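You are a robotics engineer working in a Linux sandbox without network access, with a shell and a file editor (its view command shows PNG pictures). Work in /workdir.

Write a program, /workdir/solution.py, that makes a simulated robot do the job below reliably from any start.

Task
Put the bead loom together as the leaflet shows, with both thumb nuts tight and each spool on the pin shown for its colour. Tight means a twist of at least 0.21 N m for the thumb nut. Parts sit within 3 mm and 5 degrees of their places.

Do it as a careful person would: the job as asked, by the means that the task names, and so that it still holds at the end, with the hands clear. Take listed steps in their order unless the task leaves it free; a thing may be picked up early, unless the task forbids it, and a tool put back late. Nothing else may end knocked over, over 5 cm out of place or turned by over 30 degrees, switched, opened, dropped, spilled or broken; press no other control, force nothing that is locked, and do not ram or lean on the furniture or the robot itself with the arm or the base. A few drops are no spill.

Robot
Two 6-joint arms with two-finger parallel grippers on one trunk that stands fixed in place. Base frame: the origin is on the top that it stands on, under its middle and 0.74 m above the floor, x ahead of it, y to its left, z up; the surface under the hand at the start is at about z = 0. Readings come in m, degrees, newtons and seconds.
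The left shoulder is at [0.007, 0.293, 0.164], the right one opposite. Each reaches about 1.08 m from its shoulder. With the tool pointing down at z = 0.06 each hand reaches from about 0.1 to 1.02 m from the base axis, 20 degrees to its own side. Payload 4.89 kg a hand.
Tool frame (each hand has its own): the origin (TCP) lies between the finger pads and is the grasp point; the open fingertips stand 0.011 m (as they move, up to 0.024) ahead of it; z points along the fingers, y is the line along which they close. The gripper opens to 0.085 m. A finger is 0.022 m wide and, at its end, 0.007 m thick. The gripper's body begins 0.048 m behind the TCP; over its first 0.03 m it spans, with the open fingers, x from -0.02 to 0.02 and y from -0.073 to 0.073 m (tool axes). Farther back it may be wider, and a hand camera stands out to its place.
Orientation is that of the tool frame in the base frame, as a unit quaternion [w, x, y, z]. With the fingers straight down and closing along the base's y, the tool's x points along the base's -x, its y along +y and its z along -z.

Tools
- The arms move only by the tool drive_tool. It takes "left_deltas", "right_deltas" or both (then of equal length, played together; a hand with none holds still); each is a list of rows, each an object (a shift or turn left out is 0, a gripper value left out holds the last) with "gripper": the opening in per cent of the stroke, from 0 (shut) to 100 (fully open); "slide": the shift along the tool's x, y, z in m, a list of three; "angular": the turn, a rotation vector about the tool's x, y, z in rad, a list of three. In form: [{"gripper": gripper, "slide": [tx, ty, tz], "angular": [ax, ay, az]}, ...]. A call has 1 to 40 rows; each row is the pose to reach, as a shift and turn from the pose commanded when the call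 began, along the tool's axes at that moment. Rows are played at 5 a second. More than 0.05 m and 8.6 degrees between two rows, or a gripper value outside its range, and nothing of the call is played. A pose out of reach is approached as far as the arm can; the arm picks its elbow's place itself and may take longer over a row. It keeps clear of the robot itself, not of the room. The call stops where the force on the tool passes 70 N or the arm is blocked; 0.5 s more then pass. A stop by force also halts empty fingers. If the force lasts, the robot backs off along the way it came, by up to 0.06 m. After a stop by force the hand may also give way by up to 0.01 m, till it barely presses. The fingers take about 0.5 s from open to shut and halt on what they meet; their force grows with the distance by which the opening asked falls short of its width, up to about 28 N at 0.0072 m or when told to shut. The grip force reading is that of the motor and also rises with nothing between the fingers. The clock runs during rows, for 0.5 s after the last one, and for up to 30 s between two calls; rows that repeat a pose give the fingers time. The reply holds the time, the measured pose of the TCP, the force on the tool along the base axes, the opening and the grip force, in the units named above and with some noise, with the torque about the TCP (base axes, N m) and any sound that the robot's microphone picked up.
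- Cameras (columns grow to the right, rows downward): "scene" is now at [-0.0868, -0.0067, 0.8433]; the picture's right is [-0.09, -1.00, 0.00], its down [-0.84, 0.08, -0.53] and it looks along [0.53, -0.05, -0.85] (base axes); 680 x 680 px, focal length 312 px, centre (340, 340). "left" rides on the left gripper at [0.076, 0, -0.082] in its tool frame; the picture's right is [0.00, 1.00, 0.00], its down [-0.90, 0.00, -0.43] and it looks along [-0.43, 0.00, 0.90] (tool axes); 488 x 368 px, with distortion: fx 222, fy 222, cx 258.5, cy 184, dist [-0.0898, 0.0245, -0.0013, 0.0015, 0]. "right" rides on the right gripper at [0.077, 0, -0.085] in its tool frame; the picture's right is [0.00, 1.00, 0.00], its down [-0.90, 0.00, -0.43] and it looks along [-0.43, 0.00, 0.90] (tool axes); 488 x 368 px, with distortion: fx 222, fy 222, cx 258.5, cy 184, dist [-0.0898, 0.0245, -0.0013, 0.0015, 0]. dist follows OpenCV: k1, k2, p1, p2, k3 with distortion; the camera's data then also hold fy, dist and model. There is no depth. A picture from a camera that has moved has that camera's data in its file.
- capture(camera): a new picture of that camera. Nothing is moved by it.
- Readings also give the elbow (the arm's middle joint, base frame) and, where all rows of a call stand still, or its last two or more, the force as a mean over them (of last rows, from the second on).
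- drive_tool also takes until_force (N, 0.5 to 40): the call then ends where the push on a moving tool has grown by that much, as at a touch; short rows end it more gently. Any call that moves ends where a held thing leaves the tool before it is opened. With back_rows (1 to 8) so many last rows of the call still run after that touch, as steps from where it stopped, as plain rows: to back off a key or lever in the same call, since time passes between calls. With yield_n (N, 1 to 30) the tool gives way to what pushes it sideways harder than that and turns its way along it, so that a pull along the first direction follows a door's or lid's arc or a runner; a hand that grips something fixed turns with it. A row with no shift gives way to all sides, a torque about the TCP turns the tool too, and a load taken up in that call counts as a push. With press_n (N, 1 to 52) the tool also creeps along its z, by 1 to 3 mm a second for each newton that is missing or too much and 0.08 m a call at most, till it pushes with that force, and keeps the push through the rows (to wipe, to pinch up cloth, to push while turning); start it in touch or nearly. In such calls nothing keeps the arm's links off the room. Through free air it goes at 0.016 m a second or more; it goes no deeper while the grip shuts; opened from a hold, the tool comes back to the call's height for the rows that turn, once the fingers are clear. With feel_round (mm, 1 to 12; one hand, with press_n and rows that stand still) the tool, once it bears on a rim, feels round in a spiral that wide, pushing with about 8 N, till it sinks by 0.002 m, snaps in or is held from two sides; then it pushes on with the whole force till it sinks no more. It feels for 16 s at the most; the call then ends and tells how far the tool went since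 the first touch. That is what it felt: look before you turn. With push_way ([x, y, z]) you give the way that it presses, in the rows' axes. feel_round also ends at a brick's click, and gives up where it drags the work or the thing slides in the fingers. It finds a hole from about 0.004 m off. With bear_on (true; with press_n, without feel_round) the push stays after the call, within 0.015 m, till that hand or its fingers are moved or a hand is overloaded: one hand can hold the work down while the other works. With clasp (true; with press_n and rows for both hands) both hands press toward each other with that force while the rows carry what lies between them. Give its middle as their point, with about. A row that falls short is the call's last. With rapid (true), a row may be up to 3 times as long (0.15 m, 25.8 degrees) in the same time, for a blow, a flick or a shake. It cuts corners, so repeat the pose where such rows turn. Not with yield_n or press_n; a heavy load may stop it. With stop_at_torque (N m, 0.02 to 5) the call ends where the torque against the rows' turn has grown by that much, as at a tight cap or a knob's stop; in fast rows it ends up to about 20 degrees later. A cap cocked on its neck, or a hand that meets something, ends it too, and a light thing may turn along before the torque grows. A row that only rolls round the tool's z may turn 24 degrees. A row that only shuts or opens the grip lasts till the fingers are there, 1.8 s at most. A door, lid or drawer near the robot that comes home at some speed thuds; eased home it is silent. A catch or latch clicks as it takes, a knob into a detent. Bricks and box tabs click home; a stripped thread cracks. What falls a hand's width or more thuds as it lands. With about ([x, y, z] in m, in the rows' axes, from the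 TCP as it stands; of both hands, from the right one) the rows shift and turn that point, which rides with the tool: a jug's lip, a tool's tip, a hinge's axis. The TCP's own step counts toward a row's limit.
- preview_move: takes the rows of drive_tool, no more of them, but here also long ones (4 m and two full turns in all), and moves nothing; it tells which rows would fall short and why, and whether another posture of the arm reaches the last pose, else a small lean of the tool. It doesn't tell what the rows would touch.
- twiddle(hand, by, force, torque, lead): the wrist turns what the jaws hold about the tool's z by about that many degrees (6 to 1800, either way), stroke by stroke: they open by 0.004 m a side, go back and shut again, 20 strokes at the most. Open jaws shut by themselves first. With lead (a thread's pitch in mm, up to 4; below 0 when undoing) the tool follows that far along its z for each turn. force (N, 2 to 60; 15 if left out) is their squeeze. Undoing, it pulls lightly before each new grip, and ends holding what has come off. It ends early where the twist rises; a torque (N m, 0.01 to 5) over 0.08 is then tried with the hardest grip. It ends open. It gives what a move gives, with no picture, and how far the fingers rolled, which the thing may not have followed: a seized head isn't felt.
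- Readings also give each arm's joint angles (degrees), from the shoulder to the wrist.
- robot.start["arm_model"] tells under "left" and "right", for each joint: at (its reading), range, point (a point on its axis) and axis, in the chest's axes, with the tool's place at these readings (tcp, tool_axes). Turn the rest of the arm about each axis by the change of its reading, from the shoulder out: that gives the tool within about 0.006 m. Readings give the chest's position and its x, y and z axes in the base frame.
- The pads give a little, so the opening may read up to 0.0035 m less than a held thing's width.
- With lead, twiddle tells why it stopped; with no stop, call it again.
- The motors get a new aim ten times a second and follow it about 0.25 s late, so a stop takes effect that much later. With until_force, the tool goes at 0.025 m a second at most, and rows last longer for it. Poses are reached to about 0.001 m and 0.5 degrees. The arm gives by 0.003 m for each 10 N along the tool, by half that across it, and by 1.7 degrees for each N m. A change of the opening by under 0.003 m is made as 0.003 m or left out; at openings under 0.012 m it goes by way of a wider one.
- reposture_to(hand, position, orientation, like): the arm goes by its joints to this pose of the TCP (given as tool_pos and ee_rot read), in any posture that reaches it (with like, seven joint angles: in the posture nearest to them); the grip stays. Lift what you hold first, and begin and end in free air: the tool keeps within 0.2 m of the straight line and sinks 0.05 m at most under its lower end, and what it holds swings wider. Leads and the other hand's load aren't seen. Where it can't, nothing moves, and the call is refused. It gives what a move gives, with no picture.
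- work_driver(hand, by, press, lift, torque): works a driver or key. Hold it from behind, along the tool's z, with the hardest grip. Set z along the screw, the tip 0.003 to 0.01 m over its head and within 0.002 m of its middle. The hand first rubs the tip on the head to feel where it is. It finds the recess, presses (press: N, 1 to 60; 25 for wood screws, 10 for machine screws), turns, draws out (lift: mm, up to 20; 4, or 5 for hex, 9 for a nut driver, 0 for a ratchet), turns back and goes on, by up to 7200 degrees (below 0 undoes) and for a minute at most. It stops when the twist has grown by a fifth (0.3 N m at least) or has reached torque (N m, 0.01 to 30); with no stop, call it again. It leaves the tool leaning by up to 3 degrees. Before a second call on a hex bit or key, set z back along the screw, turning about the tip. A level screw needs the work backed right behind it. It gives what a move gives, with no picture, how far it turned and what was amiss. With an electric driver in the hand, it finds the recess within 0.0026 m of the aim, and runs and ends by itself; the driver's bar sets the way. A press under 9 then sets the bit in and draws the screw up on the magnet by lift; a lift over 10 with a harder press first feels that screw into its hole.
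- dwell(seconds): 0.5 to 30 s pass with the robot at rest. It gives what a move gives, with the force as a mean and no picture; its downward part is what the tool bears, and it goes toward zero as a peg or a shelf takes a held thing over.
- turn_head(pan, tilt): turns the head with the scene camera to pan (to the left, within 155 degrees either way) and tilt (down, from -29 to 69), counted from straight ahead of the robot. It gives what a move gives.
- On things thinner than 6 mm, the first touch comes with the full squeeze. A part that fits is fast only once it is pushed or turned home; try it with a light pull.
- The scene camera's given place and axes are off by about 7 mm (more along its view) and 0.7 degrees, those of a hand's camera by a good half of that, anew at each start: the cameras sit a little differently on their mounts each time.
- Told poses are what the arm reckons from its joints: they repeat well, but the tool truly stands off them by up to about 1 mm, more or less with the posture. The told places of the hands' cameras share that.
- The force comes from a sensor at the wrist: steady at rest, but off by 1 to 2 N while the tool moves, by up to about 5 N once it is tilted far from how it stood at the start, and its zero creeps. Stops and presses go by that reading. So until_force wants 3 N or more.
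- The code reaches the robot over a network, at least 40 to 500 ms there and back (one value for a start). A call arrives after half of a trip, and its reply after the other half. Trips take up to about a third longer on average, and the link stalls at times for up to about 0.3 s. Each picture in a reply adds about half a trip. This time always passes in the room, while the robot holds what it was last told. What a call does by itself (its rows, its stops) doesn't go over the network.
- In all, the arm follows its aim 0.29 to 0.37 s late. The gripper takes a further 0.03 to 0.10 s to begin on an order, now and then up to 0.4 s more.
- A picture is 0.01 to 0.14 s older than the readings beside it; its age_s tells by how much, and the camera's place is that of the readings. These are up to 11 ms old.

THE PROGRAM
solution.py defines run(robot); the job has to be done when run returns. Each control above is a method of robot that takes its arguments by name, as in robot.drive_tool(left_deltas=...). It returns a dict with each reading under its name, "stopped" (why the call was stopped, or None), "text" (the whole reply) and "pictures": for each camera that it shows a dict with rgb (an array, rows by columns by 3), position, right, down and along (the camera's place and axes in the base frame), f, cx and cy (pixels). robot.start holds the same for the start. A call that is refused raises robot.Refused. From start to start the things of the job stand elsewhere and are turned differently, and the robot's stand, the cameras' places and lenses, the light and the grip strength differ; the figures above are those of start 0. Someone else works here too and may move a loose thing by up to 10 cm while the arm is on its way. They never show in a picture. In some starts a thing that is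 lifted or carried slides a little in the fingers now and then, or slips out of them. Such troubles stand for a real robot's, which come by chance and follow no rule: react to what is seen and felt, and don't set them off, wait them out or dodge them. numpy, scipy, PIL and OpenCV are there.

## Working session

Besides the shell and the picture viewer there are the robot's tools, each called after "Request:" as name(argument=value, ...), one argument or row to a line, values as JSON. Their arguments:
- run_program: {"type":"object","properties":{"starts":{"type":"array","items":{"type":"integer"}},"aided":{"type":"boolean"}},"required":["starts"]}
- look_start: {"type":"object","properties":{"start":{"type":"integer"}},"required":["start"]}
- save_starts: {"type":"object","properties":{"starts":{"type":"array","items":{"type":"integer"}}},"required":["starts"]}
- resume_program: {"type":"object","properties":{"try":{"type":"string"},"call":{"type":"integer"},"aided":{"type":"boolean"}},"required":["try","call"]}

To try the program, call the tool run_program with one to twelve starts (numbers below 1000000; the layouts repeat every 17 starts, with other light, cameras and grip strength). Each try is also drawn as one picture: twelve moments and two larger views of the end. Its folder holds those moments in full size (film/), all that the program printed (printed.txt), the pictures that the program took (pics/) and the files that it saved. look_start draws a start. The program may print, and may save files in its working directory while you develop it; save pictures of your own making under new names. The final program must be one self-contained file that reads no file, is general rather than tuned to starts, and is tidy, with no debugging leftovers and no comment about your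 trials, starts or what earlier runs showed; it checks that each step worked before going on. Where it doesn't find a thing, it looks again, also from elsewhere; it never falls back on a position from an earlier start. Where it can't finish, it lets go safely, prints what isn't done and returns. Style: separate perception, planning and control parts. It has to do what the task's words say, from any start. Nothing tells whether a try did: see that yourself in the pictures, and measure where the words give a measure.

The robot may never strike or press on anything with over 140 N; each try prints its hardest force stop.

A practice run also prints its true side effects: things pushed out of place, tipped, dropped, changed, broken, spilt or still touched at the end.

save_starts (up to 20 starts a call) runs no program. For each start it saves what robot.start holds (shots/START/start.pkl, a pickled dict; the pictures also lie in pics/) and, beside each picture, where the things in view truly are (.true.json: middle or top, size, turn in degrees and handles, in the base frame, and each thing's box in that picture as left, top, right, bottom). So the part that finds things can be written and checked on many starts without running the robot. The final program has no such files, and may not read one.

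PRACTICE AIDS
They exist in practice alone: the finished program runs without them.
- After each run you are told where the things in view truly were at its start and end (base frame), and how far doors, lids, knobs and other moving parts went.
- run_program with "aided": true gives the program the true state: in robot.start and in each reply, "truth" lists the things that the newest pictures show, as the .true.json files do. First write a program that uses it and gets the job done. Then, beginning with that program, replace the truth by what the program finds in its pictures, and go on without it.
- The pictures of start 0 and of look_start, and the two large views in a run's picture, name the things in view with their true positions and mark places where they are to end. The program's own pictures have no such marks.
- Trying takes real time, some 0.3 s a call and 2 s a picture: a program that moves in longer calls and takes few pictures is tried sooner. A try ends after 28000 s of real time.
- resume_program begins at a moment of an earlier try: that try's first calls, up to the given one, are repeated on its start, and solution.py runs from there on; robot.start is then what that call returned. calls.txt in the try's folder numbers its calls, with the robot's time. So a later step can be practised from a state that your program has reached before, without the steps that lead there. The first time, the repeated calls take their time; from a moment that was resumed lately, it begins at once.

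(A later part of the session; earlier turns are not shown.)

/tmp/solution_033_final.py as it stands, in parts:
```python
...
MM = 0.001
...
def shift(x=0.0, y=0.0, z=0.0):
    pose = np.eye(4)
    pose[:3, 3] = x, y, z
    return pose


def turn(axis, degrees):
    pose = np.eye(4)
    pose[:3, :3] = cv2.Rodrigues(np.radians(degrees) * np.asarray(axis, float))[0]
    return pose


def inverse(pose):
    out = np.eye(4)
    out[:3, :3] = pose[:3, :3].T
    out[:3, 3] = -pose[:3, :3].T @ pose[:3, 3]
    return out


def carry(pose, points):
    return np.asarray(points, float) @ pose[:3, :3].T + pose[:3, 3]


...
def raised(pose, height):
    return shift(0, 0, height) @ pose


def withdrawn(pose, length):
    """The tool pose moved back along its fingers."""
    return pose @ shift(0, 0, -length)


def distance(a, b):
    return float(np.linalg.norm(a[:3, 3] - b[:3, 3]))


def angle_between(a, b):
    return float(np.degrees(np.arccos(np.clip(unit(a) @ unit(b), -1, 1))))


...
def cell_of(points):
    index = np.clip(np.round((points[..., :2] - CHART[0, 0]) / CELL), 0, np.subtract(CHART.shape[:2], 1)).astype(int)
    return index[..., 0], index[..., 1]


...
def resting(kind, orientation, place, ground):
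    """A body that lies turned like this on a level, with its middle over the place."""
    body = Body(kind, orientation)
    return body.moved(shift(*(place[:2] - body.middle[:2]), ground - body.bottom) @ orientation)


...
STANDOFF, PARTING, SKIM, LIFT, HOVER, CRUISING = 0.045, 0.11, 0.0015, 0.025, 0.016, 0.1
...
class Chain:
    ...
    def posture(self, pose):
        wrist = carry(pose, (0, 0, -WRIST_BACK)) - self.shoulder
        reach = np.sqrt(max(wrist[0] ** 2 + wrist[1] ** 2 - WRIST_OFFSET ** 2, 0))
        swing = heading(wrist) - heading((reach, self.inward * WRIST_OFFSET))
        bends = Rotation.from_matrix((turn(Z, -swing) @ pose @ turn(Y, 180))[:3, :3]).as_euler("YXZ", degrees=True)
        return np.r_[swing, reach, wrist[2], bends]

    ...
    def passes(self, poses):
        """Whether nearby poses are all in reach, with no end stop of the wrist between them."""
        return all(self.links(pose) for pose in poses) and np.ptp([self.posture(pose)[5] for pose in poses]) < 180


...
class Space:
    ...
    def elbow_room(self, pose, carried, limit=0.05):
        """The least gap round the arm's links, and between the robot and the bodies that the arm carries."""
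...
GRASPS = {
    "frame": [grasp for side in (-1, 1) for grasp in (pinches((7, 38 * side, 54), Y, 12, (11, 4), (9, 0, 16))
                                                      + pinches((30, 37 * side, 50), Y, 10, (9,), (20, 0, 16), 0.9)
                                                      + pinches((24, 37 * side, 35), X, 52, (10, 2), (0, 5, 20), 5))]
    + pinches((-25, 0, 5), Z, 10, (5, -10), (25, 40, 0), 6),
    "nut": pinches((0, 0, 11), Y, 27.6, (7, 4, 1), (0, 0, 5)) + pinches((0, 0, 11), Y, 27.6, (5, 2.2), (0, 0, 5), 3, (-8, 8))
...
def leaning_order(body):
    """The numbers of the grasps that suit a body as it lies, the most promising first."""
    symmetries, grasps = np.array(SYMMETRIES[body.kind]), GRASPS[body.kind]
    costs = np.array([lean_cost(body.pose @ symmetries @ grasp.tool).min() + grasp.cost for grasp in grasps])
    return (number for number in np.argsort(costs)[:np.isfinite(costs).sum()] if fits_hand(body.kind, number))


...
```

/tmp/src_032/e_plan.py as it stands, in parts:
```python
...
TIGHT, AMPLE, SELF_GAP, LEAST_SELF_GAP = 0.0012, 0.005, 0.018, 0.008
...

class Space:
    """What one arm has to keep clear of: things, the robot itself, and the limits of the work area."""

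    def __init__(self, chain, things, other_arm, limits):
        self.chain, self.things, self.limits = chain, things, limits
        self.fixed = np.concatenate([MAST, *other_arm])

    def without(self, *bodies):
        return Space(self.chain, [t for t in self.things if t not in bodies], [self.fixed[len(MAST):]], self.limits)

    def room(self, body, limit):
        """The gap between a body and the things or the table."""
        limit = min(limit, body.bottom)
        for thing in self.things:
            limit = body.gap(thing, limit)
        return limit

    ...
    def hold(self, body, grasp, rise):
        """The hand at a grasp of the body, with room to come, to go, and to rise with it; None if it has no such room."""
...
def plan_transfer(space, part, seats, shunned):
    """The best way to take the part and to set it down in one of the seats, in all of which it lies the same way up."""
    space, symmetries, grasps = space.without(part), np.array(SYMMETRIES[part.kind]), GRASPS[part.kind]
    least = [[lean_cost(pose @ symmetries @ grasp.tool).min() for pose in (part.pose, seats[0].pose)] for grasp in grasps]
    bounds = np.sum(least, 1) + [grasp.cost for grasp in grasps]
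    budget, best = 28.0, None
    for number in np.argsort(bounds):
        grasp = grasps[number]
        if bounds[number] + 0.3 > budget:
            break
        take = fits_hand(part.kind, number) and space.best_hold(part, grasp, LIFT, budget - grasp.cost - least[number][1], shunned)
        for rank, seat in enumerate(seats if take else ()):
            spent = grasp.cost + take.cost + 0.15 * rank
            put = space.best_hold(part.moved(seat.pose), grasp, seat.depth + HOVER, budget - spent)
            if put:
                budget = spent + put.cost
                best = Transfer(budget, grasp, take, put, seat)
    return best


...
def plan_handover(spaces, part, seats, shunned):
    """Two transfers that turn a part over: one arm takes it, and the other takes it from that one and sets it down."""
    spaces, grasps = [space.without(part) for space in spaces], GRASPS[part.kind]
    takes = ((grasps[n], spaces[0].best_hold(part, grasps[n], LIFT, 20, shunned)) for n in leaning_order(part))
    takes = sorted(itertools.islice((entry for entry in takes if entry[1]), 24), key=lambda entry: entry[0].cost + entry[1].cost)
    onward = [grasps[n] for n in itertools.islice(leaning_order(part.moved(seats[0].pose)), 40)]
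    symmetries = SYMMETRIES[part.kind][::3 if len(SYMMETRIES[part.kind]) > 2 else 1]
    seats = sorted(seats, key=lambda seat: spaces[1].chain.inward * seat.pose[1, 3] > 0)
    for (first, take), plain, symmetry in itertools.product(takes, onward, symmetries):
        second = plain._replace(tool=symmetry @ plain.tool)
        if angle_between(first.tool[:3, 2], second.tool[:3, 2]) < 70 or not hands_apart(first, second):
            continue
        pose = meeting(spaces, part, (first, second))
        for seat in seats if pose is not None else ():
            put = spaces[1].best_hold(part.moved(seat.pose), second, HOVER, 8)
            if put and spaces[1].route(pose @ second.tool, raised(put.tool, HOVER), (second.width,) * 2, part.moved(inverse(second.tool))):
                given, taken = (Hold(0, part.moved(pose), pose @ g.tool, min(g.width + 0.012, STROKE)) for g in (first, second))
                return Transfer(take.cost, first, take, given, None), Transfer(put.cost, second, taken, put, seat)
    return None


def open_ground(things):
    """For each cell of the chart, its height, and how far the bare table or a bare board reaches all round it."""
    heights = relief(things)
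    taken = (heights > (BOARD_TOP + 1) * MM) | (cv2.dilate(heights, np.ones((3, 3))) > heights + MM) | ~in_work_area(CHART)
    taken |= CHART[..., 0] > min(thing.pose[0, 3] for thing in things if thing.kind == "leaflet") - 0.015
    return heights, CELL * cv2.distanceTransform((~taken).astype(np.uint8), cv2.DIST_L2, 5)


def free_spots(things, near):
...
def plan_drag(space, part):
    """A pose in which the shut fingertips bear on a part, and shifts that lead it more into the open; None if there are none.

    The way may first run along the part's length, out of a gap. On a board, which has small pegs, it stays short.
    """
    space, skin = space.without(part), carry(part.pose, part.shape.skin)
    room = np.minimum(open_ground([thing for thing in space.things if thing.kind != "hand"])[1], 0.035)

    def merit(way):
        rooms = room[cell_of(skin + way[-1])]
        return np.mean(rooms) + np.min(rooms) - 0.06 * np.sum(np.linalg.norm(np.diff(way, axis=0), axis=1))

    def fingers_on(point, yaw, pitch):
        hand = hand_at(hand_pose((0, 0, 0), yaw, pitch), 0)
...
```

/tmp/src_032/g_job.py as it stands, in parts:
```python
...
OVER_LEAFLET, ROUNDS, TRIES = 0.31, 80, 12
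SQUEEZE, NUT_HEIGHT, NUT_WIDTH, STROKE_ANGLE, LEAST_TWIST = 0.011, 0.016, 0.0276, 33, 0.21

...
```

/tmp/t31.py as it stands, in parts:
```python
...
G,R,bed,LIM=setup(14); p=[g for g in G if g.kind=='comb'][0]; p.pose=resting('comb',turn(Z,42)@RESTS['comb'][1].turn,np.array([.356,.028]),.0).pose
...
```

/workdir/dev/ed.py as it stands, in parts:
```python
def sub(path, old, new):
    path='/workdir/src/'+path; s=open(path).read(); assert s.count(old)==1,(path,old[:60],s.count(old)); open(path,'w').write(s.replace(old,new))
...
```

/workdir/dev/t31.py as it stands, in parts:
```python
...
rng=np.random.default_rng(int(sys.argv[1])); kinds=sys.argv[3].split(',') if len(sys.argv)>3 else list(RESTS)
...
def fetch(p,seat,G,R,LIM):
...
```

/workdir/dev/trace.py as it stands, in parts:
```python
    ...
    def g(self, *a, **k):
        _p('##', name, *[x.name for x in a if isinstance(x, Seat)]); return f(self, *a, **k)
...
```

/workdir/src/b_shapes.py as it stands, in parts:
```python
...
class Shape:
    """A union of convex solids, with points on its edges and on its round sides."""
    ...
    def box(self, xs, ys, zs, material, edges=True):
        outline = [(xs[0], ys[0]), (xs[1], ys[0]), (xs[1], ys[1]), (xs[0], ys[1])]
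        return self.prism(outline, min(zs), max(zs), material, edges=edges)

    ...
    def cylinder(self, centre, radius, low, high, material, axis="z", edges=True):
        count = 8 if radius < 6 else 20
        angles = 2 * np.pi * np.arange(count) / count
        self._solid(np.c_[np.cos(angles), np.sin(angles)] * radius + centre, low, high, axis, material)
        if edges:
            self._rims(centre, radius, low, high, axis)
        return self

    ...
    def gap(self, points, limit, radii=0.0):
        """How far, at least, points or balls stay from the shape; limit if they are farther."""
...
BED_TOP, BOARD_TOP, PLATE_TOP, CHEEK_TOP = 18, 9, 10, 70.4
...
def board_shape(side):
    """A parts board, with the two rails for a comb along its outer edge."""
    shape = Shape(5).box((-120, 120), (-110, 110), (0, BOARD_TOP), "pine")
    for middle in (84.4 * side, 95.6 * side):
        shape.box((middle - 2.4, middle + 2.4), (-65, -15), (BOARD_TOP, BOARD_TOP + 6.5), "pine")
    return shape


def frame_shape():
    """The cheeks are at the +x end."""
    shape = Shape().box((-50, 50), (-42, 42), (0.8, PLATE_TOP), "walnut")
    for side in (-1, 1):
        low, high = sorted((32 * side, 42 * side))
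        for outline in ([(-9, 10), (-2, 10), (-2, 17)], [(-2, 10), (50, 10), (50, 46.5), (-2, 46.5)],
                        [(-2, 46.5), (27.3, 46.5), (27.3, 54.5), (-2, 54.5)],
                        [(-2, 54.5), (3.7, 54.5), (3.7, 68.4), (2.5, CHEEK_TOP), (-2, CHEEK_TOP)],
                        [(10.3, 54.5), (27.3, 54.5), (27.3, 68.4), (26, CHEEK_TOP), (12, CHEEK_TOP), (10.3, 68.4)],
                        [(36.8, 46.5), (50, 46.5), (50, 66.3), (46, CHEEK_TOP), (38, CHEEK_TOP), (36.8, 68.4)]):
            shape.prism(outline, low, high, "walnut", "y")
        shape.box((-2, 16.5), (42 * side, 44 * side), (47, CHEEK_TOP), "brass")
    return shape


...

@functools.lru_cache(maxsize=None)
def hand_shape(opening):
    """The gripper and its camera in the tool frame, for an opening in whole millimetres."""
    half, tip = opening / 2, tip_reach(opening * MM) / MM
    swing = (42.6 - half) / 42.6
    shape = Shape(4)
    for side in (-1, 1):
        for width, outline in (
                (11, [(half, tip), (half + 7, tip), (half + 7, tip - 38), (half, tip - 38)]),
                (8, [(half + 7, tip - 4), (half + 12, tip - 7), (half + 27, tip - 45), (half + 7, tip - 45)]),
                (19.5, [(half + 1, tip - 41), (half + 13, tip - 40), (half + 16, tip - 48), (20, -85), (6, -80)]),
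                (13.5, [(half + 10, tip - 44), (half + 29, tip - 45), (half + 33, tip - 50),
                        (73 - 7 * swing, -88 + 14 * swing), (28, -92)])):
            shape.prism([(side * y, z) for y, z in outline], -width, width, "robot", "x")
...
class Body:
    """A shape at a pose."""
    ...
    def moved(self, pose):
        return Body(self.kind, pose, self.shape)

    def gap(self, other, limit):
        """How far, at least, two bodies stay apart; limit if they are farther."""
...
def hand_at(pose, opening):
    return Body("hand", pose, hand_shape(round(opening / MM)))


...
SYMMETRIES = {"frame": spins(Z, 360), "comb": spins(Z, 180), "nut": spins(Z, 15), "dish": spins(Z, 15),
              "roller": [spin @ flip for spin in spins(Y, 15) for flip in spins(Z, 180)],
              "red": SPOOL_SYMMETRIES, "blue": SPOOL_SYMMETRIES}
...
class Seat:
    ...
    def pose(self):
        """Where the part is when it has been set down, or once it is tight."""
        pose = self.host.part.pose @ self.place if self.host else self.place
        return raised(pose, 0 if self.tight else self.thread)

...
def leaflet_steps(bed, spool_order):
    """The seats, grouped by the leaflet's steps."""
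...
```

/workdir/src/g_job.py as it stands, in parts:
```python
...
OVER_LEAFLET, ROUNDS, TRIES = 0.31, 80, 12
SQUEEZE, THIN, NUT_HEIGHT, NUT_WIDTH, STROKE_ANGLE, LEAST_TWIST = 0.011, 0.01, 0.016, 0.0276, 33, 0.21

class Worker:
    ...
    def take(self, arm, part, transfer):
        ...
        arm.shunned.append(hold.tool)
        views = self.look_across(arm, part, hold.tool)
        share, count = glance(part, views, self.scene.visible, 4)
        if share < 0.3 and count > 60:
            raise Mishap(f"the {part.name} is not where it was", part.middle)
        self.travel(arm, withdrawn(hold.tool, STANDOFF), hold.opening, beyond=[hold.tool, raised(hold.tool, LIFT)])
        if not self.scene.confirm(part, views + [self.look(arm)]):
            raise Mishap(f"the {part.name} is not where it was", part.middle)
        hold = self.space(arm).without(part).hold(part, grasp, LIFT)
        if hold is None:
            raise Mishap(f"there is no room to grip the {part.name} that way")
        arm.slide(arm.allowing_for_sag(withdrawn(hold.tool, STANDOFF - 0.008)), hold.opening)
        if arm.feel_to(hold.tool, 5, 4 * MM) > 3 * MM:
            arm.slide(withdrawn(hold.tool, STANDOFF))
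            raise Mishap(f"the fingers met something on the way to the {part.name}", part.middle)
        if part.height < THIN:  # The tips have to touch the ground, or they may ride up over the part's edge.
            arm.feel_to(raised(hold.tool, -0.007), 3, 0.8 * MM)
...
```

View /tmp/a.png

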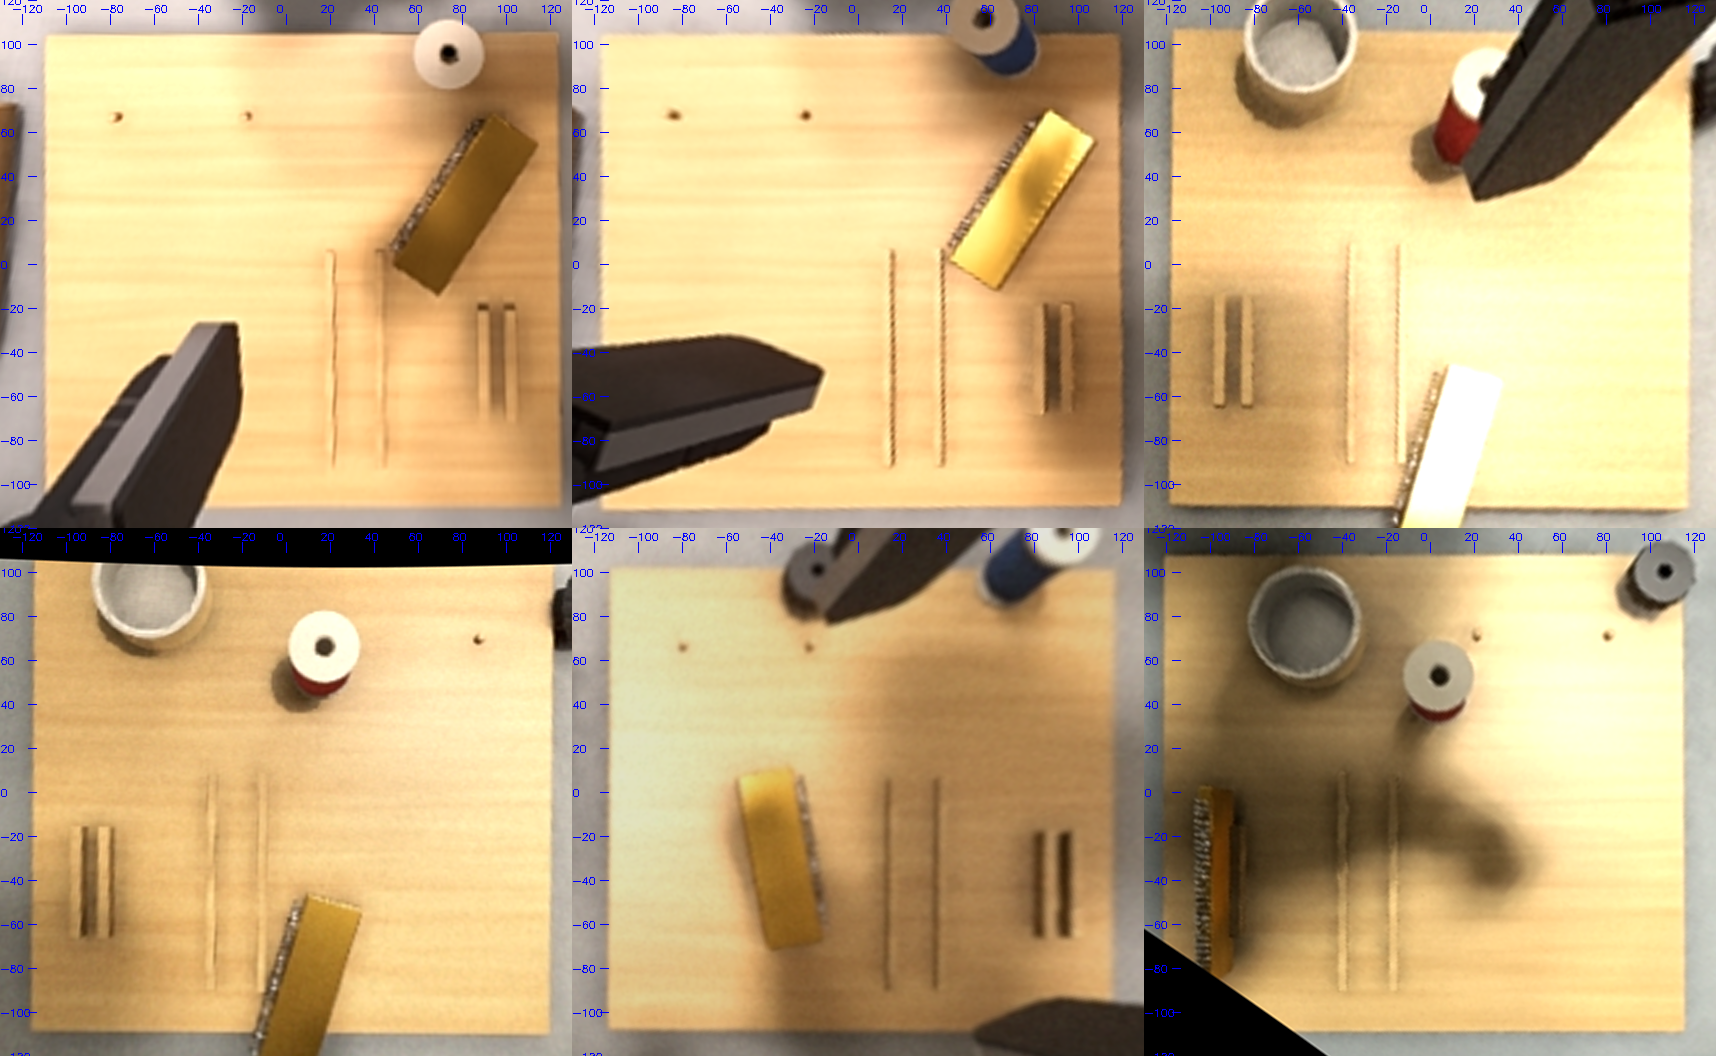

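```bash
cd /workdir; sed -n 1,31p src/d_search.py; sed -n 1,20p src/e_plan.py; cat dev/t31.py; sed -n 500,530p src/d_search.py; grep -n "NUDGED" src/*.py | head -3
```

```text
# ======================================================================================================
# Perception: searching the pictures for things
# ======================================================================================================

CELL = 4 * MM
CHART = np.stack(np.meshgrid(np.arange(0.0, 0.68, CELL), np.arange(-0.64, 0.64, CELL), indexing="ij"), -1)
KIT = ("frame", "frame", "red", "blue", "dish", "roller", "roller", "comb", "comb", "nut", "nut")
# The telltale material of each kind of part, the size of its patch, and how many such patches are worth a closer look.
MARKS = {"frame": ("walnut", 0.085, 3), "nut": ("black", 0.028, 4), "roller": ("black", 0.022, 8), "comb": ("brass", 0.05, 4),
         "red": ("red", 0.03, 3), "blue": ("blue", 0.03, 4), "dish": ("china", 0.045, 4)}
SPOOL_DRAWINGS = ((-0.05, 0.134), (-0.095, 0.052))
LYING = spread((8, 8, 0.1), (0.05, 0.05, 4))
SETTLING = spread((5, 5, 3), (12, 12, 10))
NUDGED = spread((2, 2, 0.2), (0.05, 0.05, 1))
PLAY = spread((0.7, 0.7, 0.3), (0.2, 0.2, 1))
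GRIPPED = spread((1, 0.4, 1.2), (0.4, 1.5, 0.4))

Fit = namedtuple("Fit", "share count doubt body")


def from_shoulders(points):
    return np.hypot(points[..., 0] - 0.06, np.abs(points[..., 1]) - 0.42)


def in_work_area(points):
    x, y = points[..., 0], np.abs(points[..., 1])
    return (x > 0.05) & (x < 0.6) & (y < 0.58) & (from_shoulders(points) > 0.09) & (np.hypot(x, y) > 0.11)




# ======================================================================================================
# Planning: kinematics, clearance, routes and grasps
# ======================================================================================================

UPPER_ARM, FOREARM, WRIST_OFFSET, WRIST_BACK = 0.425, 0.392, 0.134, 0.242
ELBOW_LIMIT, SPIN_LIMIT = 159.0, 170.0
STROKE = 0.085
CAMERA_IN_TOOL = shift(0.0766, 0, -0.085) @ turn(Y, -25.5) @ turn(Z, 90)
STANDOFF, PARTING, SKIM, LIFT, HOVER, CRUISING = 0.045, 0.11, 0.0015, 0.025, 0.016, 0.1
TIGHT, AMPLE, SELF_GAP, LEAST_SELF_GAP = 0.0012, 0.005, 0.018, 0.008
TABLE_MIDDLE, MEETING_POINT = np.array([0.28, 0.0]), np.array([0.3, 0.0, 0.2])

Grasp = namedtuple("Grasp", "tool width cost")
Hold = namedtuple("Hold", "cost body tool opening")
Transfer = namedtuple("Transfer", "cost grasp take put seat")


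def balls(start, end, radius):
# offline: plan recovery from random dropped poses.  t30.py seed n [kinds]
exec(open('/workdir/dev/lib.py').read()); exec(open('/workdir/dev/data.py').read())
ch={1:Chain(np.array([.06,.42,.164])),-1:Chain(np.array([.06,-.42,.164]))}
rng=np.random.default_rng(int(sys.argv[1])); kinds=sys.argv[3].split(',') if len(sys.argv)>3 else list(RESTS)
WAYS={'frame':[0,0,1,2,3,4],'nut':[int(c) for c in os.environ.get('NW','0134')],'roller':[0],'comb':[1],'red':[0,1],'blue':[0,1],'dish':[0,0,1]}
def setup(s):
    V,M,G=load_gt(s); bed=[g for g in G if g.kind=='bed'][0]
    for g in G:
        if g.kind in('bed','board','leaflet'): g.pose=flat_pose(*g.pose[:2,3],0,heading(g.pose[:3,0]))
        elif g.kind=='dish': g.pose=flat_pose(*g.pose[:2,3],.009)
    R=[Body('collar',shift(.06,y,0)) for y in (-.42,.42)]
    bs=sorted([g.pose[1,3] for g in G if g.kind=='board']); LIM=np.array([(-.15,min(bs[0]-.3,-.58),-1),(.58,max(bs[1]+.28,.58),.66)])
    return G,R,bed,LIM
def space(sg,G,LIM):
    park=hand_pose((.36,-.38*sg,.28)); return Space(ch[sg],G+[hand_at(park,.085)],ch[-sg].links(park),LIM)
def why(sp,start,goal,op,load=None):
    def gaps(pose):
        bs=[hand_at(pose,op)]+([load.moved(pose@load.pose)] if load else [])
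        who=min(sp.things,key=lambda t:min(b.gap(t,.05) for b in bs)).kind
        return '%.0f%s/%.0f'%(1000*min(sp.room(b,.05) for b in bs),who[:2],1000*sp.elbow_room(pose,bs,.05))
    a,b=sp.chain.posture(start),sp.chain.posture(goal); print('  post',a.round(2),b.round(2))
    for fl in (0,.14,.2,.28):
        ps=[sp.chain.pose(a+s*(b-a)) for s in np.linspace(0,1,7)]
        for p,s in zip(ps,np.linspace(0,1,7)): p[2,3]=max(fl,start[2,3]+s*(goal[2,3]-start[2,3]))
        print('  ',fl,[gaps(p) for p in ps])
def fetch(p,seat,G,R,LIM):
    log=[]
    for n in range(6):
        sg=1 if p.middle[1]>0 else -1
        so=stopovers(p,G); tr=h=None
        for goals in [[seat]]+so:
            opts=[]
            for a in (sg,-sg):
                if not opts or opts[0][0]>3:
                    sp=space(a,G+R,LIM); tr=plan_transfer(sp,p,goals,[])
                    if tr: opts.append((tr.cost+2*len(opts),a,sp,tr))
            if opts:
                _,a,sp,tr=min(opts,key=lambda o:o[0]); break
            if goals[0] is seat: continue
            for a in (sg,-sg):
                t=time.time(); sps=[space(a,G+R,LIM),space(-a,G+R,LIM)]; h=plan_handover(sps,p,goals,[])
                if h: break
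            if h: break
        if not tr:
            if not h:
                dr=next((x for x in (plan_drag(space(a,G+R,LIM),p) for a in (sg,-sg)) if x),None)
                if dr:
                    log.append('DRAG %s lean %.0f'%((dr[1][-1][:2]*1000).round(),angle_between(dr[0][:3,2],-Z))); p.pose=shift(*dr[1][-1])@p.pose
                    p.pose=raised(p.pose,min(0,float(relief([g for g in G if g is not p])[cell_of(p.middle)])-p.bottom)); continue
                bl=[]
                return False,log+['NONE unless '+','.join(bl)]
            f,g=h; ld=[Body(p.kind,inverse(x.grasp.tool)) for x in h]; O=[x for x in G+R if x is not p]
            def sp2(a,T): return Space(ch[a],O+[hand_at(T,.085)],ch[-a].links(T),LIM)
            rs=[sps[0].without(p).route(raised(f.take.tool,LIFT),f.put.tool,(f.grasp.width,)*2,ld[0]),
                sp2(-a,f.put.tool).route(hand_pose((.36,-.38*a,.28)),withdrawn(g.take.tool,PARTING),(.085,g.take.opening)),
                sp2(a,g.take.tool).route(withdrawn(f.put.tool,PARTING),hand_pose((.36,.38*a,.28)),(f.put.opening,)*2),
                sps[1].without(p).route(g.take.tool,raised(g.put.tool,HOVER),(g.grasp.width,)*2,ld[1])]
            if rs[3] is None and os.environ.get('WHY'): print('put at',(g.put.tool[:3,3]*1000).round()); why(sps[1].without(p),g.take.tool,raised(g.put.tool,HOVER),g.grasp.width,ld[1])
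            log.append('HAND%s c%.0f w%.0f/%.0f %.0f/%.0f air %s %s %s %.0fs'%('L' if a>0 else 'R',f.cost,f.grasp.width*1000,g.grasp.width*1000,angle_between(f.take.tool[:3,2],-Z),angle_between(g.put.tool[:3,2],-Z),ch[a].posture(f.put.tool)[3:].round(),ch[-a].posture(g.take.tool)[3:].round(),''.join('x' if r is None else '.' for r in rs),time.time()-t))
            p.pose=g.seat.pose; continue
        r=sp.without(p).route(raised(tr.take.tool,LIFT),raised(tr.put.tool,tr.seat.depth+HOVER),(tr.grasp.width,)*2,Body(p.kind,inverse(tr.grasp.tool)))
        r2=sp.route(hand_pose((.36,.38*a,.28)),withdrawn(tr.take.tool,STANDOFF),(.085,tr.take.opening))
        if r is None and os.environ.get('WHY'): why(sp.without(p),raised(tr.take.tool,LIFT),raised(tr.put.tool,tr.seat.depth+HOVER),tr.grasp.width,Body(p.kind,inverse(tr.grasp.tool)))
        if r2 is None and os.environ.get('WHY'): why(sp,hand_pose((.36,.38*a,.28)),withdrawn(tr.take.tool,STANDOFF),.085)
        log.append('%s c%.0f w%.0f %.0f/%.0f%s%s%s'%('L' if a>0 else 'R',tr.cost,tr.grasp.width*1000,angle_between(tr.take.tool[:3,2],-Z),angle_between(tr.put.tool[:3,2],-Z),'' if tr.seat is seat else '>(%.0f,%.0f)t%.0f'%(*tr.seat.pose[:2,3]*1000,angle_between(tr.seat.pose[:3,2],Z)),' NOROUTE' if r is None else '',' NOAPPROACH' if r2 is None else ''))
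        p.pose=tr.seat.pose if tr.seat is seat or tr.seat.pose[2,2]>.5 else raised(tr.seat.pose,-.0035)
        if tr.seat is seat: return True,log
    return False,log
if __name__=='__main__':
  for it in range(int(sys.argv[2])):
    s=rng.choice([k for k in SURVEYS]); G,R,bed,LIM=setup(s); kind=rng.choice(kinds); steps=leaflet_steps(bed,('red','blue')); done=False
    order=[x for st in steps for x in (st if rng.random()<.5 else st[::-1])]; skip=rng.integers(2) if KIT.count(kind)==2 else 0; used=[]
    for seat in order:
        side=np.sign(seat.pose[1,3]-bed.pose[1,3]); p=max([g for g in G if g.kind==seat.kind and g not in used],key=lambda g:side*g.middle[1]); used.append(p)
        if seat.kind==kind:
            if not skip: break
            skip-=1
        seat.part=p; seat.tight=True; p.pose=seat.pose
    others=[g for g in G if g is not p]; ground=relief(others); w=rng.choice(WAYS[kind]); a,b=p.middle,seat.pose[:3,3]
    for _ in range(300):
        place=carry(bed.pose,np.array([np.sign(carry(inverse(bed.pose),a)[0])*rng.uniform(-.02,.17),rng.uniform(-.07,.07),0])); q=resting(kind,turn(Z,rng.uniform(0,360))@RESTS[kind][w].turn,place,float(ground[cell_of(place)]))
        sk=carry(q.pose,q.shape.skin); low=sk[sk[:,2]<q.bottom+.001]
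        if q.bottom<.029 and np.mean(np.abs(ground[cell_of(low)]-q.bottom)<.001)>.5 and min(q.moved(raised(q.pose,h)).gap(o,.01) for o in others+R for h in (.001,.02,.04,.06))>0: break
    else: continue
    p.pose=q.pose; t=time.time(); ok,log=fetch(p,seat,G,R,LIM)
    print('ok  ' if ok else 'FAIL',s,kind,'w%d'%w,np.round(carry(inverse(bed.pose),q.middle)*1000).astype(int),'y%.0f'%heading(q.pose[:3,1]),' | '.join(log),'%.0fs'%(time.time()-t),flush=True)
        If the views are aimed at a place, what is believed to lie there is searched for afresh in any case.
        """
        if not views:
            return
        self.refind_bed(views)
        for seat in self.seats:
            fastened = seat.tight or any(other.part for other in self.seats if other.host is seat)
            if seat.part and not fastened and self.sits(seat.part, seat, views, 0.3) is False:
                seat.part = None
        self.fill_seats(views)
        fit(views, [loosened(board, NUDGED) for board in self.boards], self.visible)
        glances = [(part, *glance(part, views, self.visible)) for kind in RESTS for part in self.loose(kind)]
        doubted = [(part, share * (count > 30)) for part, share, count in glances
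                   if count > 60 and share < 0.58 or place is not None and np.linalg.norm((part.middle - place)[:2]) < 0.012]
        for part, _ in doubted:
            self.parts.remove(part)
        self.search(views)
        for part, share in doubted:
            if share > 0.42 and part.kind in self.missing:
                self.parts.append(part)
        self.fill_seats(views)
src/d_search.py:16:NUDGED = spread((2, 2, 0.2), (0.05, 0.05, 1))
src/d_search.py:442:        share, count = support(fit(views, [loosened(loom, NUDGED)], known, reaches=reaches))
src/d_search.py:510:        fit(views, [loosened(board, NUDGED) for board in self.boards], self.visible)
```

```bash
cd /workdir; cat > /tmp/e2.py <<'EOF'
exec(open('/workdir/dev/ed.py').read())
sub('b_shapes.py', '''def frame_shape():
''', '''@functools.lru_cache(maxsize=None)
def snags_shape(side):
    """The two low ribs and the two pegs of a parts board, with a margin all round."""
    shape = Shape()
    for middle in (13 * side, 35.5 * side):
        shape.box((middle - 3.5, middle + 3.5), (-92, 12), (BOARD_TOP, BOARD_TOP + 5), "pine")
    for middle in (-22 * side, -82 * side):
        shape.cylinder((middle, 69), 4, BOARD_TOP, BOARD_TOP + 6, "pine")
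    return shape


def frame_shape():
''')
sub('e_plan.py', '''class Space:
''', '''def snags(things):
    return [Body("snags", thing.pose, snags_shape(np.sign(thing.pose[1, 3]))) for thing in things if thing.kind == "board"]


class Space:
''')
sub('e_plan.py', '''    def room(self, body, limit):
''', '''    def around(self, part):
        """The space in which a part is handled. Ribs and pegs count where it is so thin that the fingertips skim the ground."""
        space = self.without(part)
        space.things += snags(self.things) if part.height < THIN else []
        return space

    def room(self, body, limit):
''')
sub('e_plan.py', 'TIGHT, AMPLE, SELF_GAP, LEAST_SELF_GAP = 0.0012, 0.005, 0.018, 0.008', 'TIGHT, AMPLE, SELF_GAP, LEAST_SELF_GAP, THIN = 0.0012, 0.005, 0.018, 0.008, 0.012')
sub('g_job.py', 'SQUEEZE, THIN, NUT_HEIGHT, NUT_WIDTH, STROKE_ANGLE, LEAST_TWIST = 0.011, 0.01, ', 'SQUEEZE, NUT_HEIGHT, NUT_WIDTH, STROKE_ANGLE, LEAST_TWIST = 0.011, ')
sub('e_plan.py', 'space, symmetries, grasps = space.without(part),', 'space, symmetries, grasps = space.around(part),')
sub('e_plan.py', '[space.without(part) for space in spaces]', '[space.around(part) for space in spaces]')
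sub('e_plan.py', 'space, skin = space.without(part),', 'space, skin = space.around(part),')
sub('g_job.py', 'self.space(arm).without(part).hold(', 'self.space(arm).around(part).hold(')
sub('e_plan.py', '''for thing in things if thing.kind == "leaflet") - 0.015
''', '''for thing in things if thing.kind == "leaflet") - 0.015
    for snag in snags(things):
        taken[cell_of(carry(snag.pose, snag.shape.skin))] = True
''')
sub('e_plan.py', '''out of a gap. On a board, which has small pegs, it stays short.''', '''out of a gap. On a board it stays short.''')
EOF
python3 /tmp/e2.py; cat dev/lib.py | head -20; nproc
python3 - <<'EOF'
s=open('/workdir/dev/t31.py').read()
a=s.index("        place=carry(bed.pose,np.array([np.sign(carry(inverse(bed.pose),a)[0])"); b=s.index("q=resting(kind",a)
s=s[:a]+"        bd=min((g for g in G if g.kind=='board'),key=lambda g:np.linalg.norm(g.middle-a)); place=carry(bd.pose,np.array([rng.uniform(-.11,.11),rng.uniform(-.1,.1),0])); "+s[b:]
s=s.replace("print('ok  ' if ok else 'FAIL',s,kind,'w%d'%w,np.round(carry(inverse(bed.pose),q.middle)*1000).astype(int)","print('ok  ' if ok else 'FAIL',s,kind,'w%d'%w,'L' if bd.pose[1,3]>0 else 'R',np.round(carry(inverse(bd.pose),q.middle)*1000).astype(int)")
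s=s.replace("for o in others+R for h in (.001,.02,.04,.06))>0: break","for o in others+R for h in (.001,.02,.04,.06))>0 and q.gap(Body('s',bd.pose,snags_shape(np.sign(bd.pose[1,3]))),.01)>-.002: break")
open('/workdir/dev/t41.py','w').write(s)
EOF
dev/build.sh; export OMP_NUM_THREADS=1 OPENBLAS_NUM_THREADS=1; (for i in 1 2 3; do timeout 400 python3 dev/t41.py $i 14 comb > /tmp/t41_$i.txt 2>&1 & done; wait); cat /tmp/t41_?.txt | sed -e 's/air \[[^]]*\] \[[^]]*\]//' | cut -c1-170
```

```text
import sys,glob,pickle,json,time,os
sys.path.insert(0,'/workdir/dev')
from mos import mos
for f in sorted(glob.glob(os.environ.get('SRC','/workdir/src')+'/*.py')): exec(compile(open(f).read(),f,'exec'))
np.set_printoptions(precision=4,suppress=True,linewidth=200)
def qpose(p,q):
    T=shift(*p); T[:3,:3]=Rotation.from_quat([q[1],q[2],q[3],q[0]]).as_matrix(); return T
def overlay(view,outlines,S=3,crop=None,flip=True,gain=1.0):
    im=cv2.resize(np.clip(view.image*gain,0,255).astype(np.uint8),None,fx=S,fy=S,interpolation=cv2.INTER_CUBIC)
    allp=[]
    for o in outlines:
        if o.view is not view or not len(o.points): continue
        px=view.project(carry(o.body.pose,o.points)); allp.append(px); m=o.misses()
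        for p,q,e in zip(px,o.quality,m):
            cv2.circle(im,tuple(np.round(((p+.5)*S-.5)*8).astype(int)),8,(0,255,0) if q>.4 and abs(e)<1.3 else (255,0,255),-1,cv2.LINE_AA,3)
    if crop and allp:
        a=np.concatenate(allp); c=(a.max(0)+a.min(0))/2*S
        x0=int(np.clip(c[0]-crop[0]/2,0,im.shape[1]-crop[0])); y0=int(np.clip(c[1]-crop[1]/2,0,im.shape[0]-crop[1]))
        im=im[y0:y0+crop[1],x0:x0+crop[0]]
    elif crop: im=im[:crop[1],:crop[0]]
2
2322 solution.py
ok   12 comb w1 L [-20  10  12] y100 HANDL c2 w31/6 0/0  .... 2s | R c0 w6 0/0 3s
ok   6 comb w1 R [ 55 -44  12] y-95 HANDR c2 w31/6 0/0  .... 5s | L c0 w6 0/0 6s
ok   3 comb w1 R [  4 -77  12] y-46 HANDR c2 w31/6 0/0  .... 2s | L c0 w6 0/0 3s
ok   12 comb w1 R [70 37 12] y13 HANDR c2 w31/6 0/0  .... 1s | L c0 w6 0/0 2s
ok   6 comb w1 R [ -6 -45  12] y93 HANDR c2 w31/6 0/15  .... 2s | L c0 w6 0/0 3s
ok   6 comb w1 R [102 -70  12] y-96 HANDR c1 w31/6 15/15  .... 5s | L c0 w6 0/0 5s
FAIL 0 comb w1 L [85 32 12] y178 DRAG [10. -6.] lean 20 | NONE unless  12s
ok   11 comb w1 L [-40  38  12] y154 HANDL c2 w31/6 0/0  .... 2s | R c0 w6 0/0 2s
FAIL 16 comb w1 L [50 31 12] y-115 DRAG [-12.   2.] lean 20 | NONE unless  7s
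ok   14 comb w1 L [-56 -49  12] y116 HANDL c2 w31/6 0/0  .... 1s | R c0 w6 0/0 2s
ok   14 comb w1 L [-10  17  12] y32 HANDL c2 w31/6 0/15  .... 3s | R c0 w6 0/0 3s
ok   15 comb w1 R [104  55  12] y15 HANDR c2 w31/6 0/0  .... 1s | R c4 w6 30/30 NOROUTE 10s
ok   15 comb w1 L [-63 -73  12] y-88 HANDL c2 w31/6 0/15  .... 5s | R c0 w6 0/0 5s
ok   1 comb w1 R [ 51 -62  12] y-129 HANDR c2 w31/6 0/15  .... 5s | L c0 w6 0/0 5s
ok   6 comb w1 R [ 14 -70  12] y-114 HANDR c2 w31/6 0/0  .... 5s | L c0 w6 0/0 6s
ok   11 comb w1 L [-34   2  12] y51 HANDL c2 w31/6 0/15  .... 6s | R c0 w6 0/0 6s
ok   14 comb w1 L [-66  77  12] y-25 HANDL c3 w31/6 0/15  .... 2s | R c0 w6 0/0 2s
ok   12 comb w1 R [86 23 12] y29 HANDR c2 w31/6 0/0  .... 2s | L c0 w6 0/0 3s
ok   12 comb w1 R [44 -9 12] y53 HANDR c2 w31/6 0/0  .... 2s | L c0 w6 0/0 3s
ok   0 comb w1 L [-72 -64  12] y-53 HANDL c2 w31/6 0/15  .... 5s | R c0 w6 0/0 6s
ok   9 comb w1 L [ 1 87 12] y0 DRAG [ 43. -12.] lean 40 | DRAG [ 32. -32.] lean 20 | HANDL c3 w31/6 0/0  .... 5s | L c1 w6 0/0 19s
ok   7 comb w1 R [ 63 -97  12] y-163 HANDR c2 w31/6 0/15  .... 5s | L c2 w6 15/15 7s
ok   12 comb w1 L [-99 -22  12] y-138 HANDL c2 w31/6 0/0  .... 2s | R c0 w6 0/0 2s
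ok   10 comb w1 L [-47  82  12] y76 HANDL c2 w31/6 0/0  .... 3s | R c0 w6 0/0 3s
ok   1 comb w1 L [ 65 -89  12] y82 HANDL c2 w31/6 0/15  .... 2s | R c0 w6 0/0 3s
ok   10 comb w1 L [-21  95  12] y-52 HANDL c2 w31/6 0/15  .... 2s | R c0 w6 0/0 3s
ok   7 comb w1 L [-46 -79  12] y91 HANDL c2 w31/6 0/0  .... 6s | R c1 w6 0/0 9s
ok   7 comb w1 R [ 31 -28  12] y-19 HANDR c2 w31/6 0/0  .... 1s | L c2 w6 15/15 2s
ok   10 comb w1 R [-24   3  12] y-115 HANDR c3 w31/6 0/0  .... 2s | R c0 w6 0/0 3s
ok   11 comb w1 L [-41  78  12] y-59 HANDL c2 w31/6 0/0  .... 4s | R c0 w6 0/0 5s
ok   8 comb w1 L [-44  48  12] y-10 HANDL c2 w31/6 0/15  .... 5s | R c0 w6 0/0 6s
ok   11 comb w1 R [ 83 -80  12] y36 HANDR c2 w31/6 0/0  .... 1s | L c0 w6 0/0 2s
ok   11 comb w1 L [ 14 -20  12] y-49 HANDL c2 w31/6 0/15  .... 2s | R c0 w6 0/0 3s
ok   14 comb w1 R [ 77 -66  12] y77 HANDR c2 w31/6 0/0  .... 2s | L c2 w6 15/15 5s
ok   4 comb w1 R [ 79 -75  12] y-163 HANDR c2 w31/6 0/15  .... 5s | L c0 w6 0/0 5s
ok   5 comb w1 L [-99  36  12] y-137 HANDL c2 w31/6 0/0  .... 2s | R c0 w6 0/0 2s
ok   9 comb w1 L [-82  -4  12] y-77 HANDL c2 w31/6 0/15  .... 10s | L c1 w6 0/0 11s
ok   15 comb w1 R [-33 -30  12] y-97 HANDR c2 w31/6 0/0  .... 2s | R c4 w6 30/30 NOROUTE 12s
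ok   7 comb w1 R [54 63 12] y25 DRAG [44.  8.] lean 20 | HANDR c3 w31/6 0/15  .... 2s | L c1 w6 0/0 11s
ok   15 comb w1 R [ 18 -79  12] y-111 HANDR c2 w31/6 0/0  .... 5s | R c4 w6 30/30 NOROUTE 11s
ok   14 comb w1 R [-37 -61  12] y65 HANDR c2 w31/6 0/15  .... 2s | R c0 w6 0/0 2s
ok   5 comb w1 L [-82 -17  12] y-29 HANDL c2 w31/6 0/15  .... 3s | R c0 w6 0/0 4s
```

```bash
cd /workdir; cat > dev/t42.py <<'EOF'
# offline recovery from the scene of a traced run: t42.py run kind [dx dy dyaw]...
import sys
args=sys.argv[1:]; sys.argv=['x','0','0']
exec(open('/workdir/dev/t31.py').read().split("if __name__")[0])
L=[l for l in pickle.load(open(f'/workdir/runs/{args[0]}/looks.pkl','rb')) if l.get('scene')][3]
def scene():
    G=[Body(k,p.copy(),board_shape(np.sign(p[1,3])) if k=='board' else None) for k,p in L['scene']]
    R=[Body('collar',shift(.06,y,0)) for y in (-.42,.42)]; bs=sorted([g.pose[1,3] for g in G if g.kind=='board'])
    LIM=np.array([(-.15,min(bs[0]-.3,-.58),-1),(.58,max(bs[1]+.28,.58),.66)])
    bed=G[0]; st=leaflet_steps(bed,('red','blue'))
    for s in st[0]: s.part=min((g for g in G if g.kind=='frame'),key=lambda g:distance(g.pose,s.pose))
    p=[g for g in G if g.kind=='comb' and g.height<.012][0]; seat=max(st[3],key=lambda s:s.pose[1,3]*p.middle[1])
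    return G,R,LIM,p,seat
for spec in args[1:]:
    G,R,LIM,p,seat=scene(); dx,dy,a=map(float,spec.split(',')); m=p.middle
    p.pose=shift(*m)@shift(dx*MM,dy*MM,0)@turn(Z,a)@shift(*-m)@p.pose
    gap=min(p.moved(raised(p.pose,.001)).gap(o,.01) for o in G+snags(G) if o is not p)
    if gap<-.0025: continue
    t=time.time(); ok,log=fetch(p,seat,G,R,LIM); print('ok  ' if ok else 'FAIL',spec,' | '.join(log),'%.0fs'%(time.time()-t),flush=True)
EOF
export OMP_NUM_THREADS=1 OPENBLAS_NUM_THREADS=1; (python3 dev/t42.py 035_start159 0,0,0 -10,0,0 -10,10,0 0,15,0 -10,15,30 -20,-20,-30 > /tmp/o1 2>&1 & python3 dev/t42.py 035_start159 -10,0,60 -10,-10,90 -10,-10,120 -20,20,20 -15,-30,-45 -10,30,-40 > /tmp/o2 2>&1; wait); cat /tmp/o1 /tmp/o2 | sed -e 's/air \[[^]]*\] \[[^]]*\]//'
```

```text
FAIL 0,0,0 DRAG [-10.   6.] lean 20 | NONE unless  9s
FAIL -10,0,0 DRAG [-10.   6.] lean 20 | NONE unless  9s
FAIL -10,10,0 NONE unless  4s
FAIL 0,15,0 DRAG [-9. -8.] lean 20 | NONE unless  8s
ok   -10,15,30 HANDL c2 w31/6 0/15  .... 1s | R c0 w6 0/0 2s
ok   -20,-20,-30 DRAG [ -2. -45.] lean 20 | HANDL c2 w31/6 0/0  .... 1s | R c0 w6 0/0 6s
ok   -10,0,60 DRAG [11. -4.] lean 20 | HANDL c2 w31/6 0/0  .... 1s | R c0 w6 0/0 5s
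FAIL -10,-10,90 DRAG [-9. -8.] lean 20 | NONE unless  6s
FAIL -10,-10,120 DRAG [ -6. -10.] lean 20 | NONE unless  10s
FAIL -20,20,20 DRAG [ 22. -11.] lean 20 | NONE unless  9s
ok   -15,-30,-45 DRAG [-8.  9.] lean 20 | HANDR c5 w31/6 0/0  .... 1s | L c0 w6 0/0 6s
FAIL -10,30,-40 DRAG [-20. -40.] lean 20 | NONE unless  8s
```

```bash
cd /workdir; cat > dev/t43.py <<'EOF'
exec(open('/workdir/dev/t42.py').read().split("for spec in args")[0])
G,R,LIM,p,seat=scene()
for a in (1,-1):
  sp=space(a,G+R,LIM).around(p)
  for n in itertools.islice(leaning_order(p),60):
    g=GRASPS['comb'][n]
    for sym in SYMMETRIES['comb']:
        tool=p.pose@sym@g.tool; lean=angle_between(tool[:3,2],-Z)
        if lean>20 or g.width<.01 or abs(sp.chain.posture(tool)[5])>90: continue
        h=hand_at(tool,g.width+.006); who=min(sp.things,key=lambda t:h.gap(t,.05))
        stops=tool,withdrawn(tool,STANDOFF),raised(tool,LIFT),raised(tool,CRUISING)
        if lean<5 or a==1: print(a,np.round(tool[:3,3]*1000),'lean %.0f'%lean,sp.chain.passes(stops[:3]),'%.1f %s'%(1000*h.gap(who,.05),who.kind),[round(1000*sp.elbow_room(s,[hand_at(s,.04)],.05)) for s in stops],'reach %.0f'%(1000*sp.chain.posture(tool)[1]))
EOF
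python3 dev/t43.py 035_start159
```

```text
1 [270. 356.  34.] lean 0 False 2.3 board [-1000, 19, 19, 19] reach 174
1 [270. 356.  34.] lean 0 False 2.3 board [-1000, 19, 19, 19] reach 174
1 [275. 353.  33.] lean 15 True -0.5 board [44, 45, 37, 48] reach 253
1 [275. 353.  33.] lean 15 True -0.5 board [44, 45, 37, 48] reach 253
1 [265. 359.  33.] lean 15 False -0.5 board [-1000, -1000, -1000, -33] reach 78
1 [265. 359.  33.] lean 15 False -0.5 board [-1000, -1000, -1000, -33] reach 78
1 [282. 348.  34.] lean 0 False 2.3 board [-1000, 23, 23, 23] reach 191
1 [258. 363.  34.] lean 0 False 2.3 board [-1000, 3, -1000, 3] reach 157
1 [282. 348.  34.] lean 0 False 2.3 board [-1000, 23, 23, 23] reach 191
1 [258. 363.  34.] lean 0 False 2.3 board [-1000, 3, -1000, 3] reach 157
1 [263. 360.  33.] lean 15 True -0.5 board [29, 30, 29, 44] reach 238
1 [287. 345.  33.] lean 15 True -0.5 board [50, 50, 50, 50] reach 269
1 [287. 345.  33.] lean 15 True -0.5 board [50, 50, 50, 50] reach 269
1 [263. 360.  33.] lean 15 True -0.5 board [29, 30, 29, 44] reach 238
1 [254. 366.  33.] lean 15 False -0.5 board [-1000, -1000, -1000, -1000] reach 47
1 [277. 351.  33.] lean 15 False -0.5 board [-1000, -1000, -1000, -14] reach 101
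1 [277. 351.  33.] lean 15 False -0.5 board [-1000, -1000, -1000, -14] reach 101
1 [254. 366.  33.] lean 15 False -0.5 board [-1000, -1000, -1000, -1000] reach 47
1 [247. 371.  34.] lean 0 False 2.3 board [-1000, -7, -1000, 2] reach 139
1 [247. 371.  34.] lean 0 False 2.3 board [-1000, -7, -1000, 2] reach 139
1 [294. 341.  34.] lean 0 True -2.7 snags [33, 33, 33, 33] reach 208
1 [294. 341.  34.] lean 0 True -2.7 snags [33, 33, 33, 33] reach 208
1 [299. 338.  33.] lean 15 True -2.9 snags [50, 50, 50, 50] reach 284
1 [252. 368.  33.] lean 15 True -0.5 board [27, 28, 22, 33] reach 222
1 [299. 338.  33.] lean 15 True -2.9 snags [50, 50, 50, 50] reach 284
1 [252. 368.  33.] lean 15 True -0.5 board [27, 28, 22, 33] reach 222
-1 [270. 356.  34.] lean 0 True 2.3 board [28, 11, 13, -32] reach 793
-1 [270. 356.  34.] lean 0 True 2.3 board [28, 11, 13, -32] reach 793
-1 [282. 348.  34.] lean 0 True 2.3 board [18, 4, 5, -24] reach 789
-1 [258. 363.  34.] lean 0 True 2.3 board [21, 11, 21, -39] reach 797
-1 [282. 348.  34.] lean 0 True 2.3 board [18, 4, 5, -24] reach 789
-1 [258. 363.  34.] lean 0 True 2.3 board [21, 11, 21, -39] reach 797
-1 [294. 341.  34.] lean 0 True -2.7 snags [6, -3, 5, -17] reach 785
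-1 [294. 341.  34.] lean 0 True -2.7 snags [6, -3, 5, -17] reach 785
-1 [247. 371.  34.] lean 0 True 2.3 board [13, 11, 13, -29] reach 801
-1 [247. 371.  34.] lean 0 True 2.3 board [13, 11, 13, -29] reach 801
```

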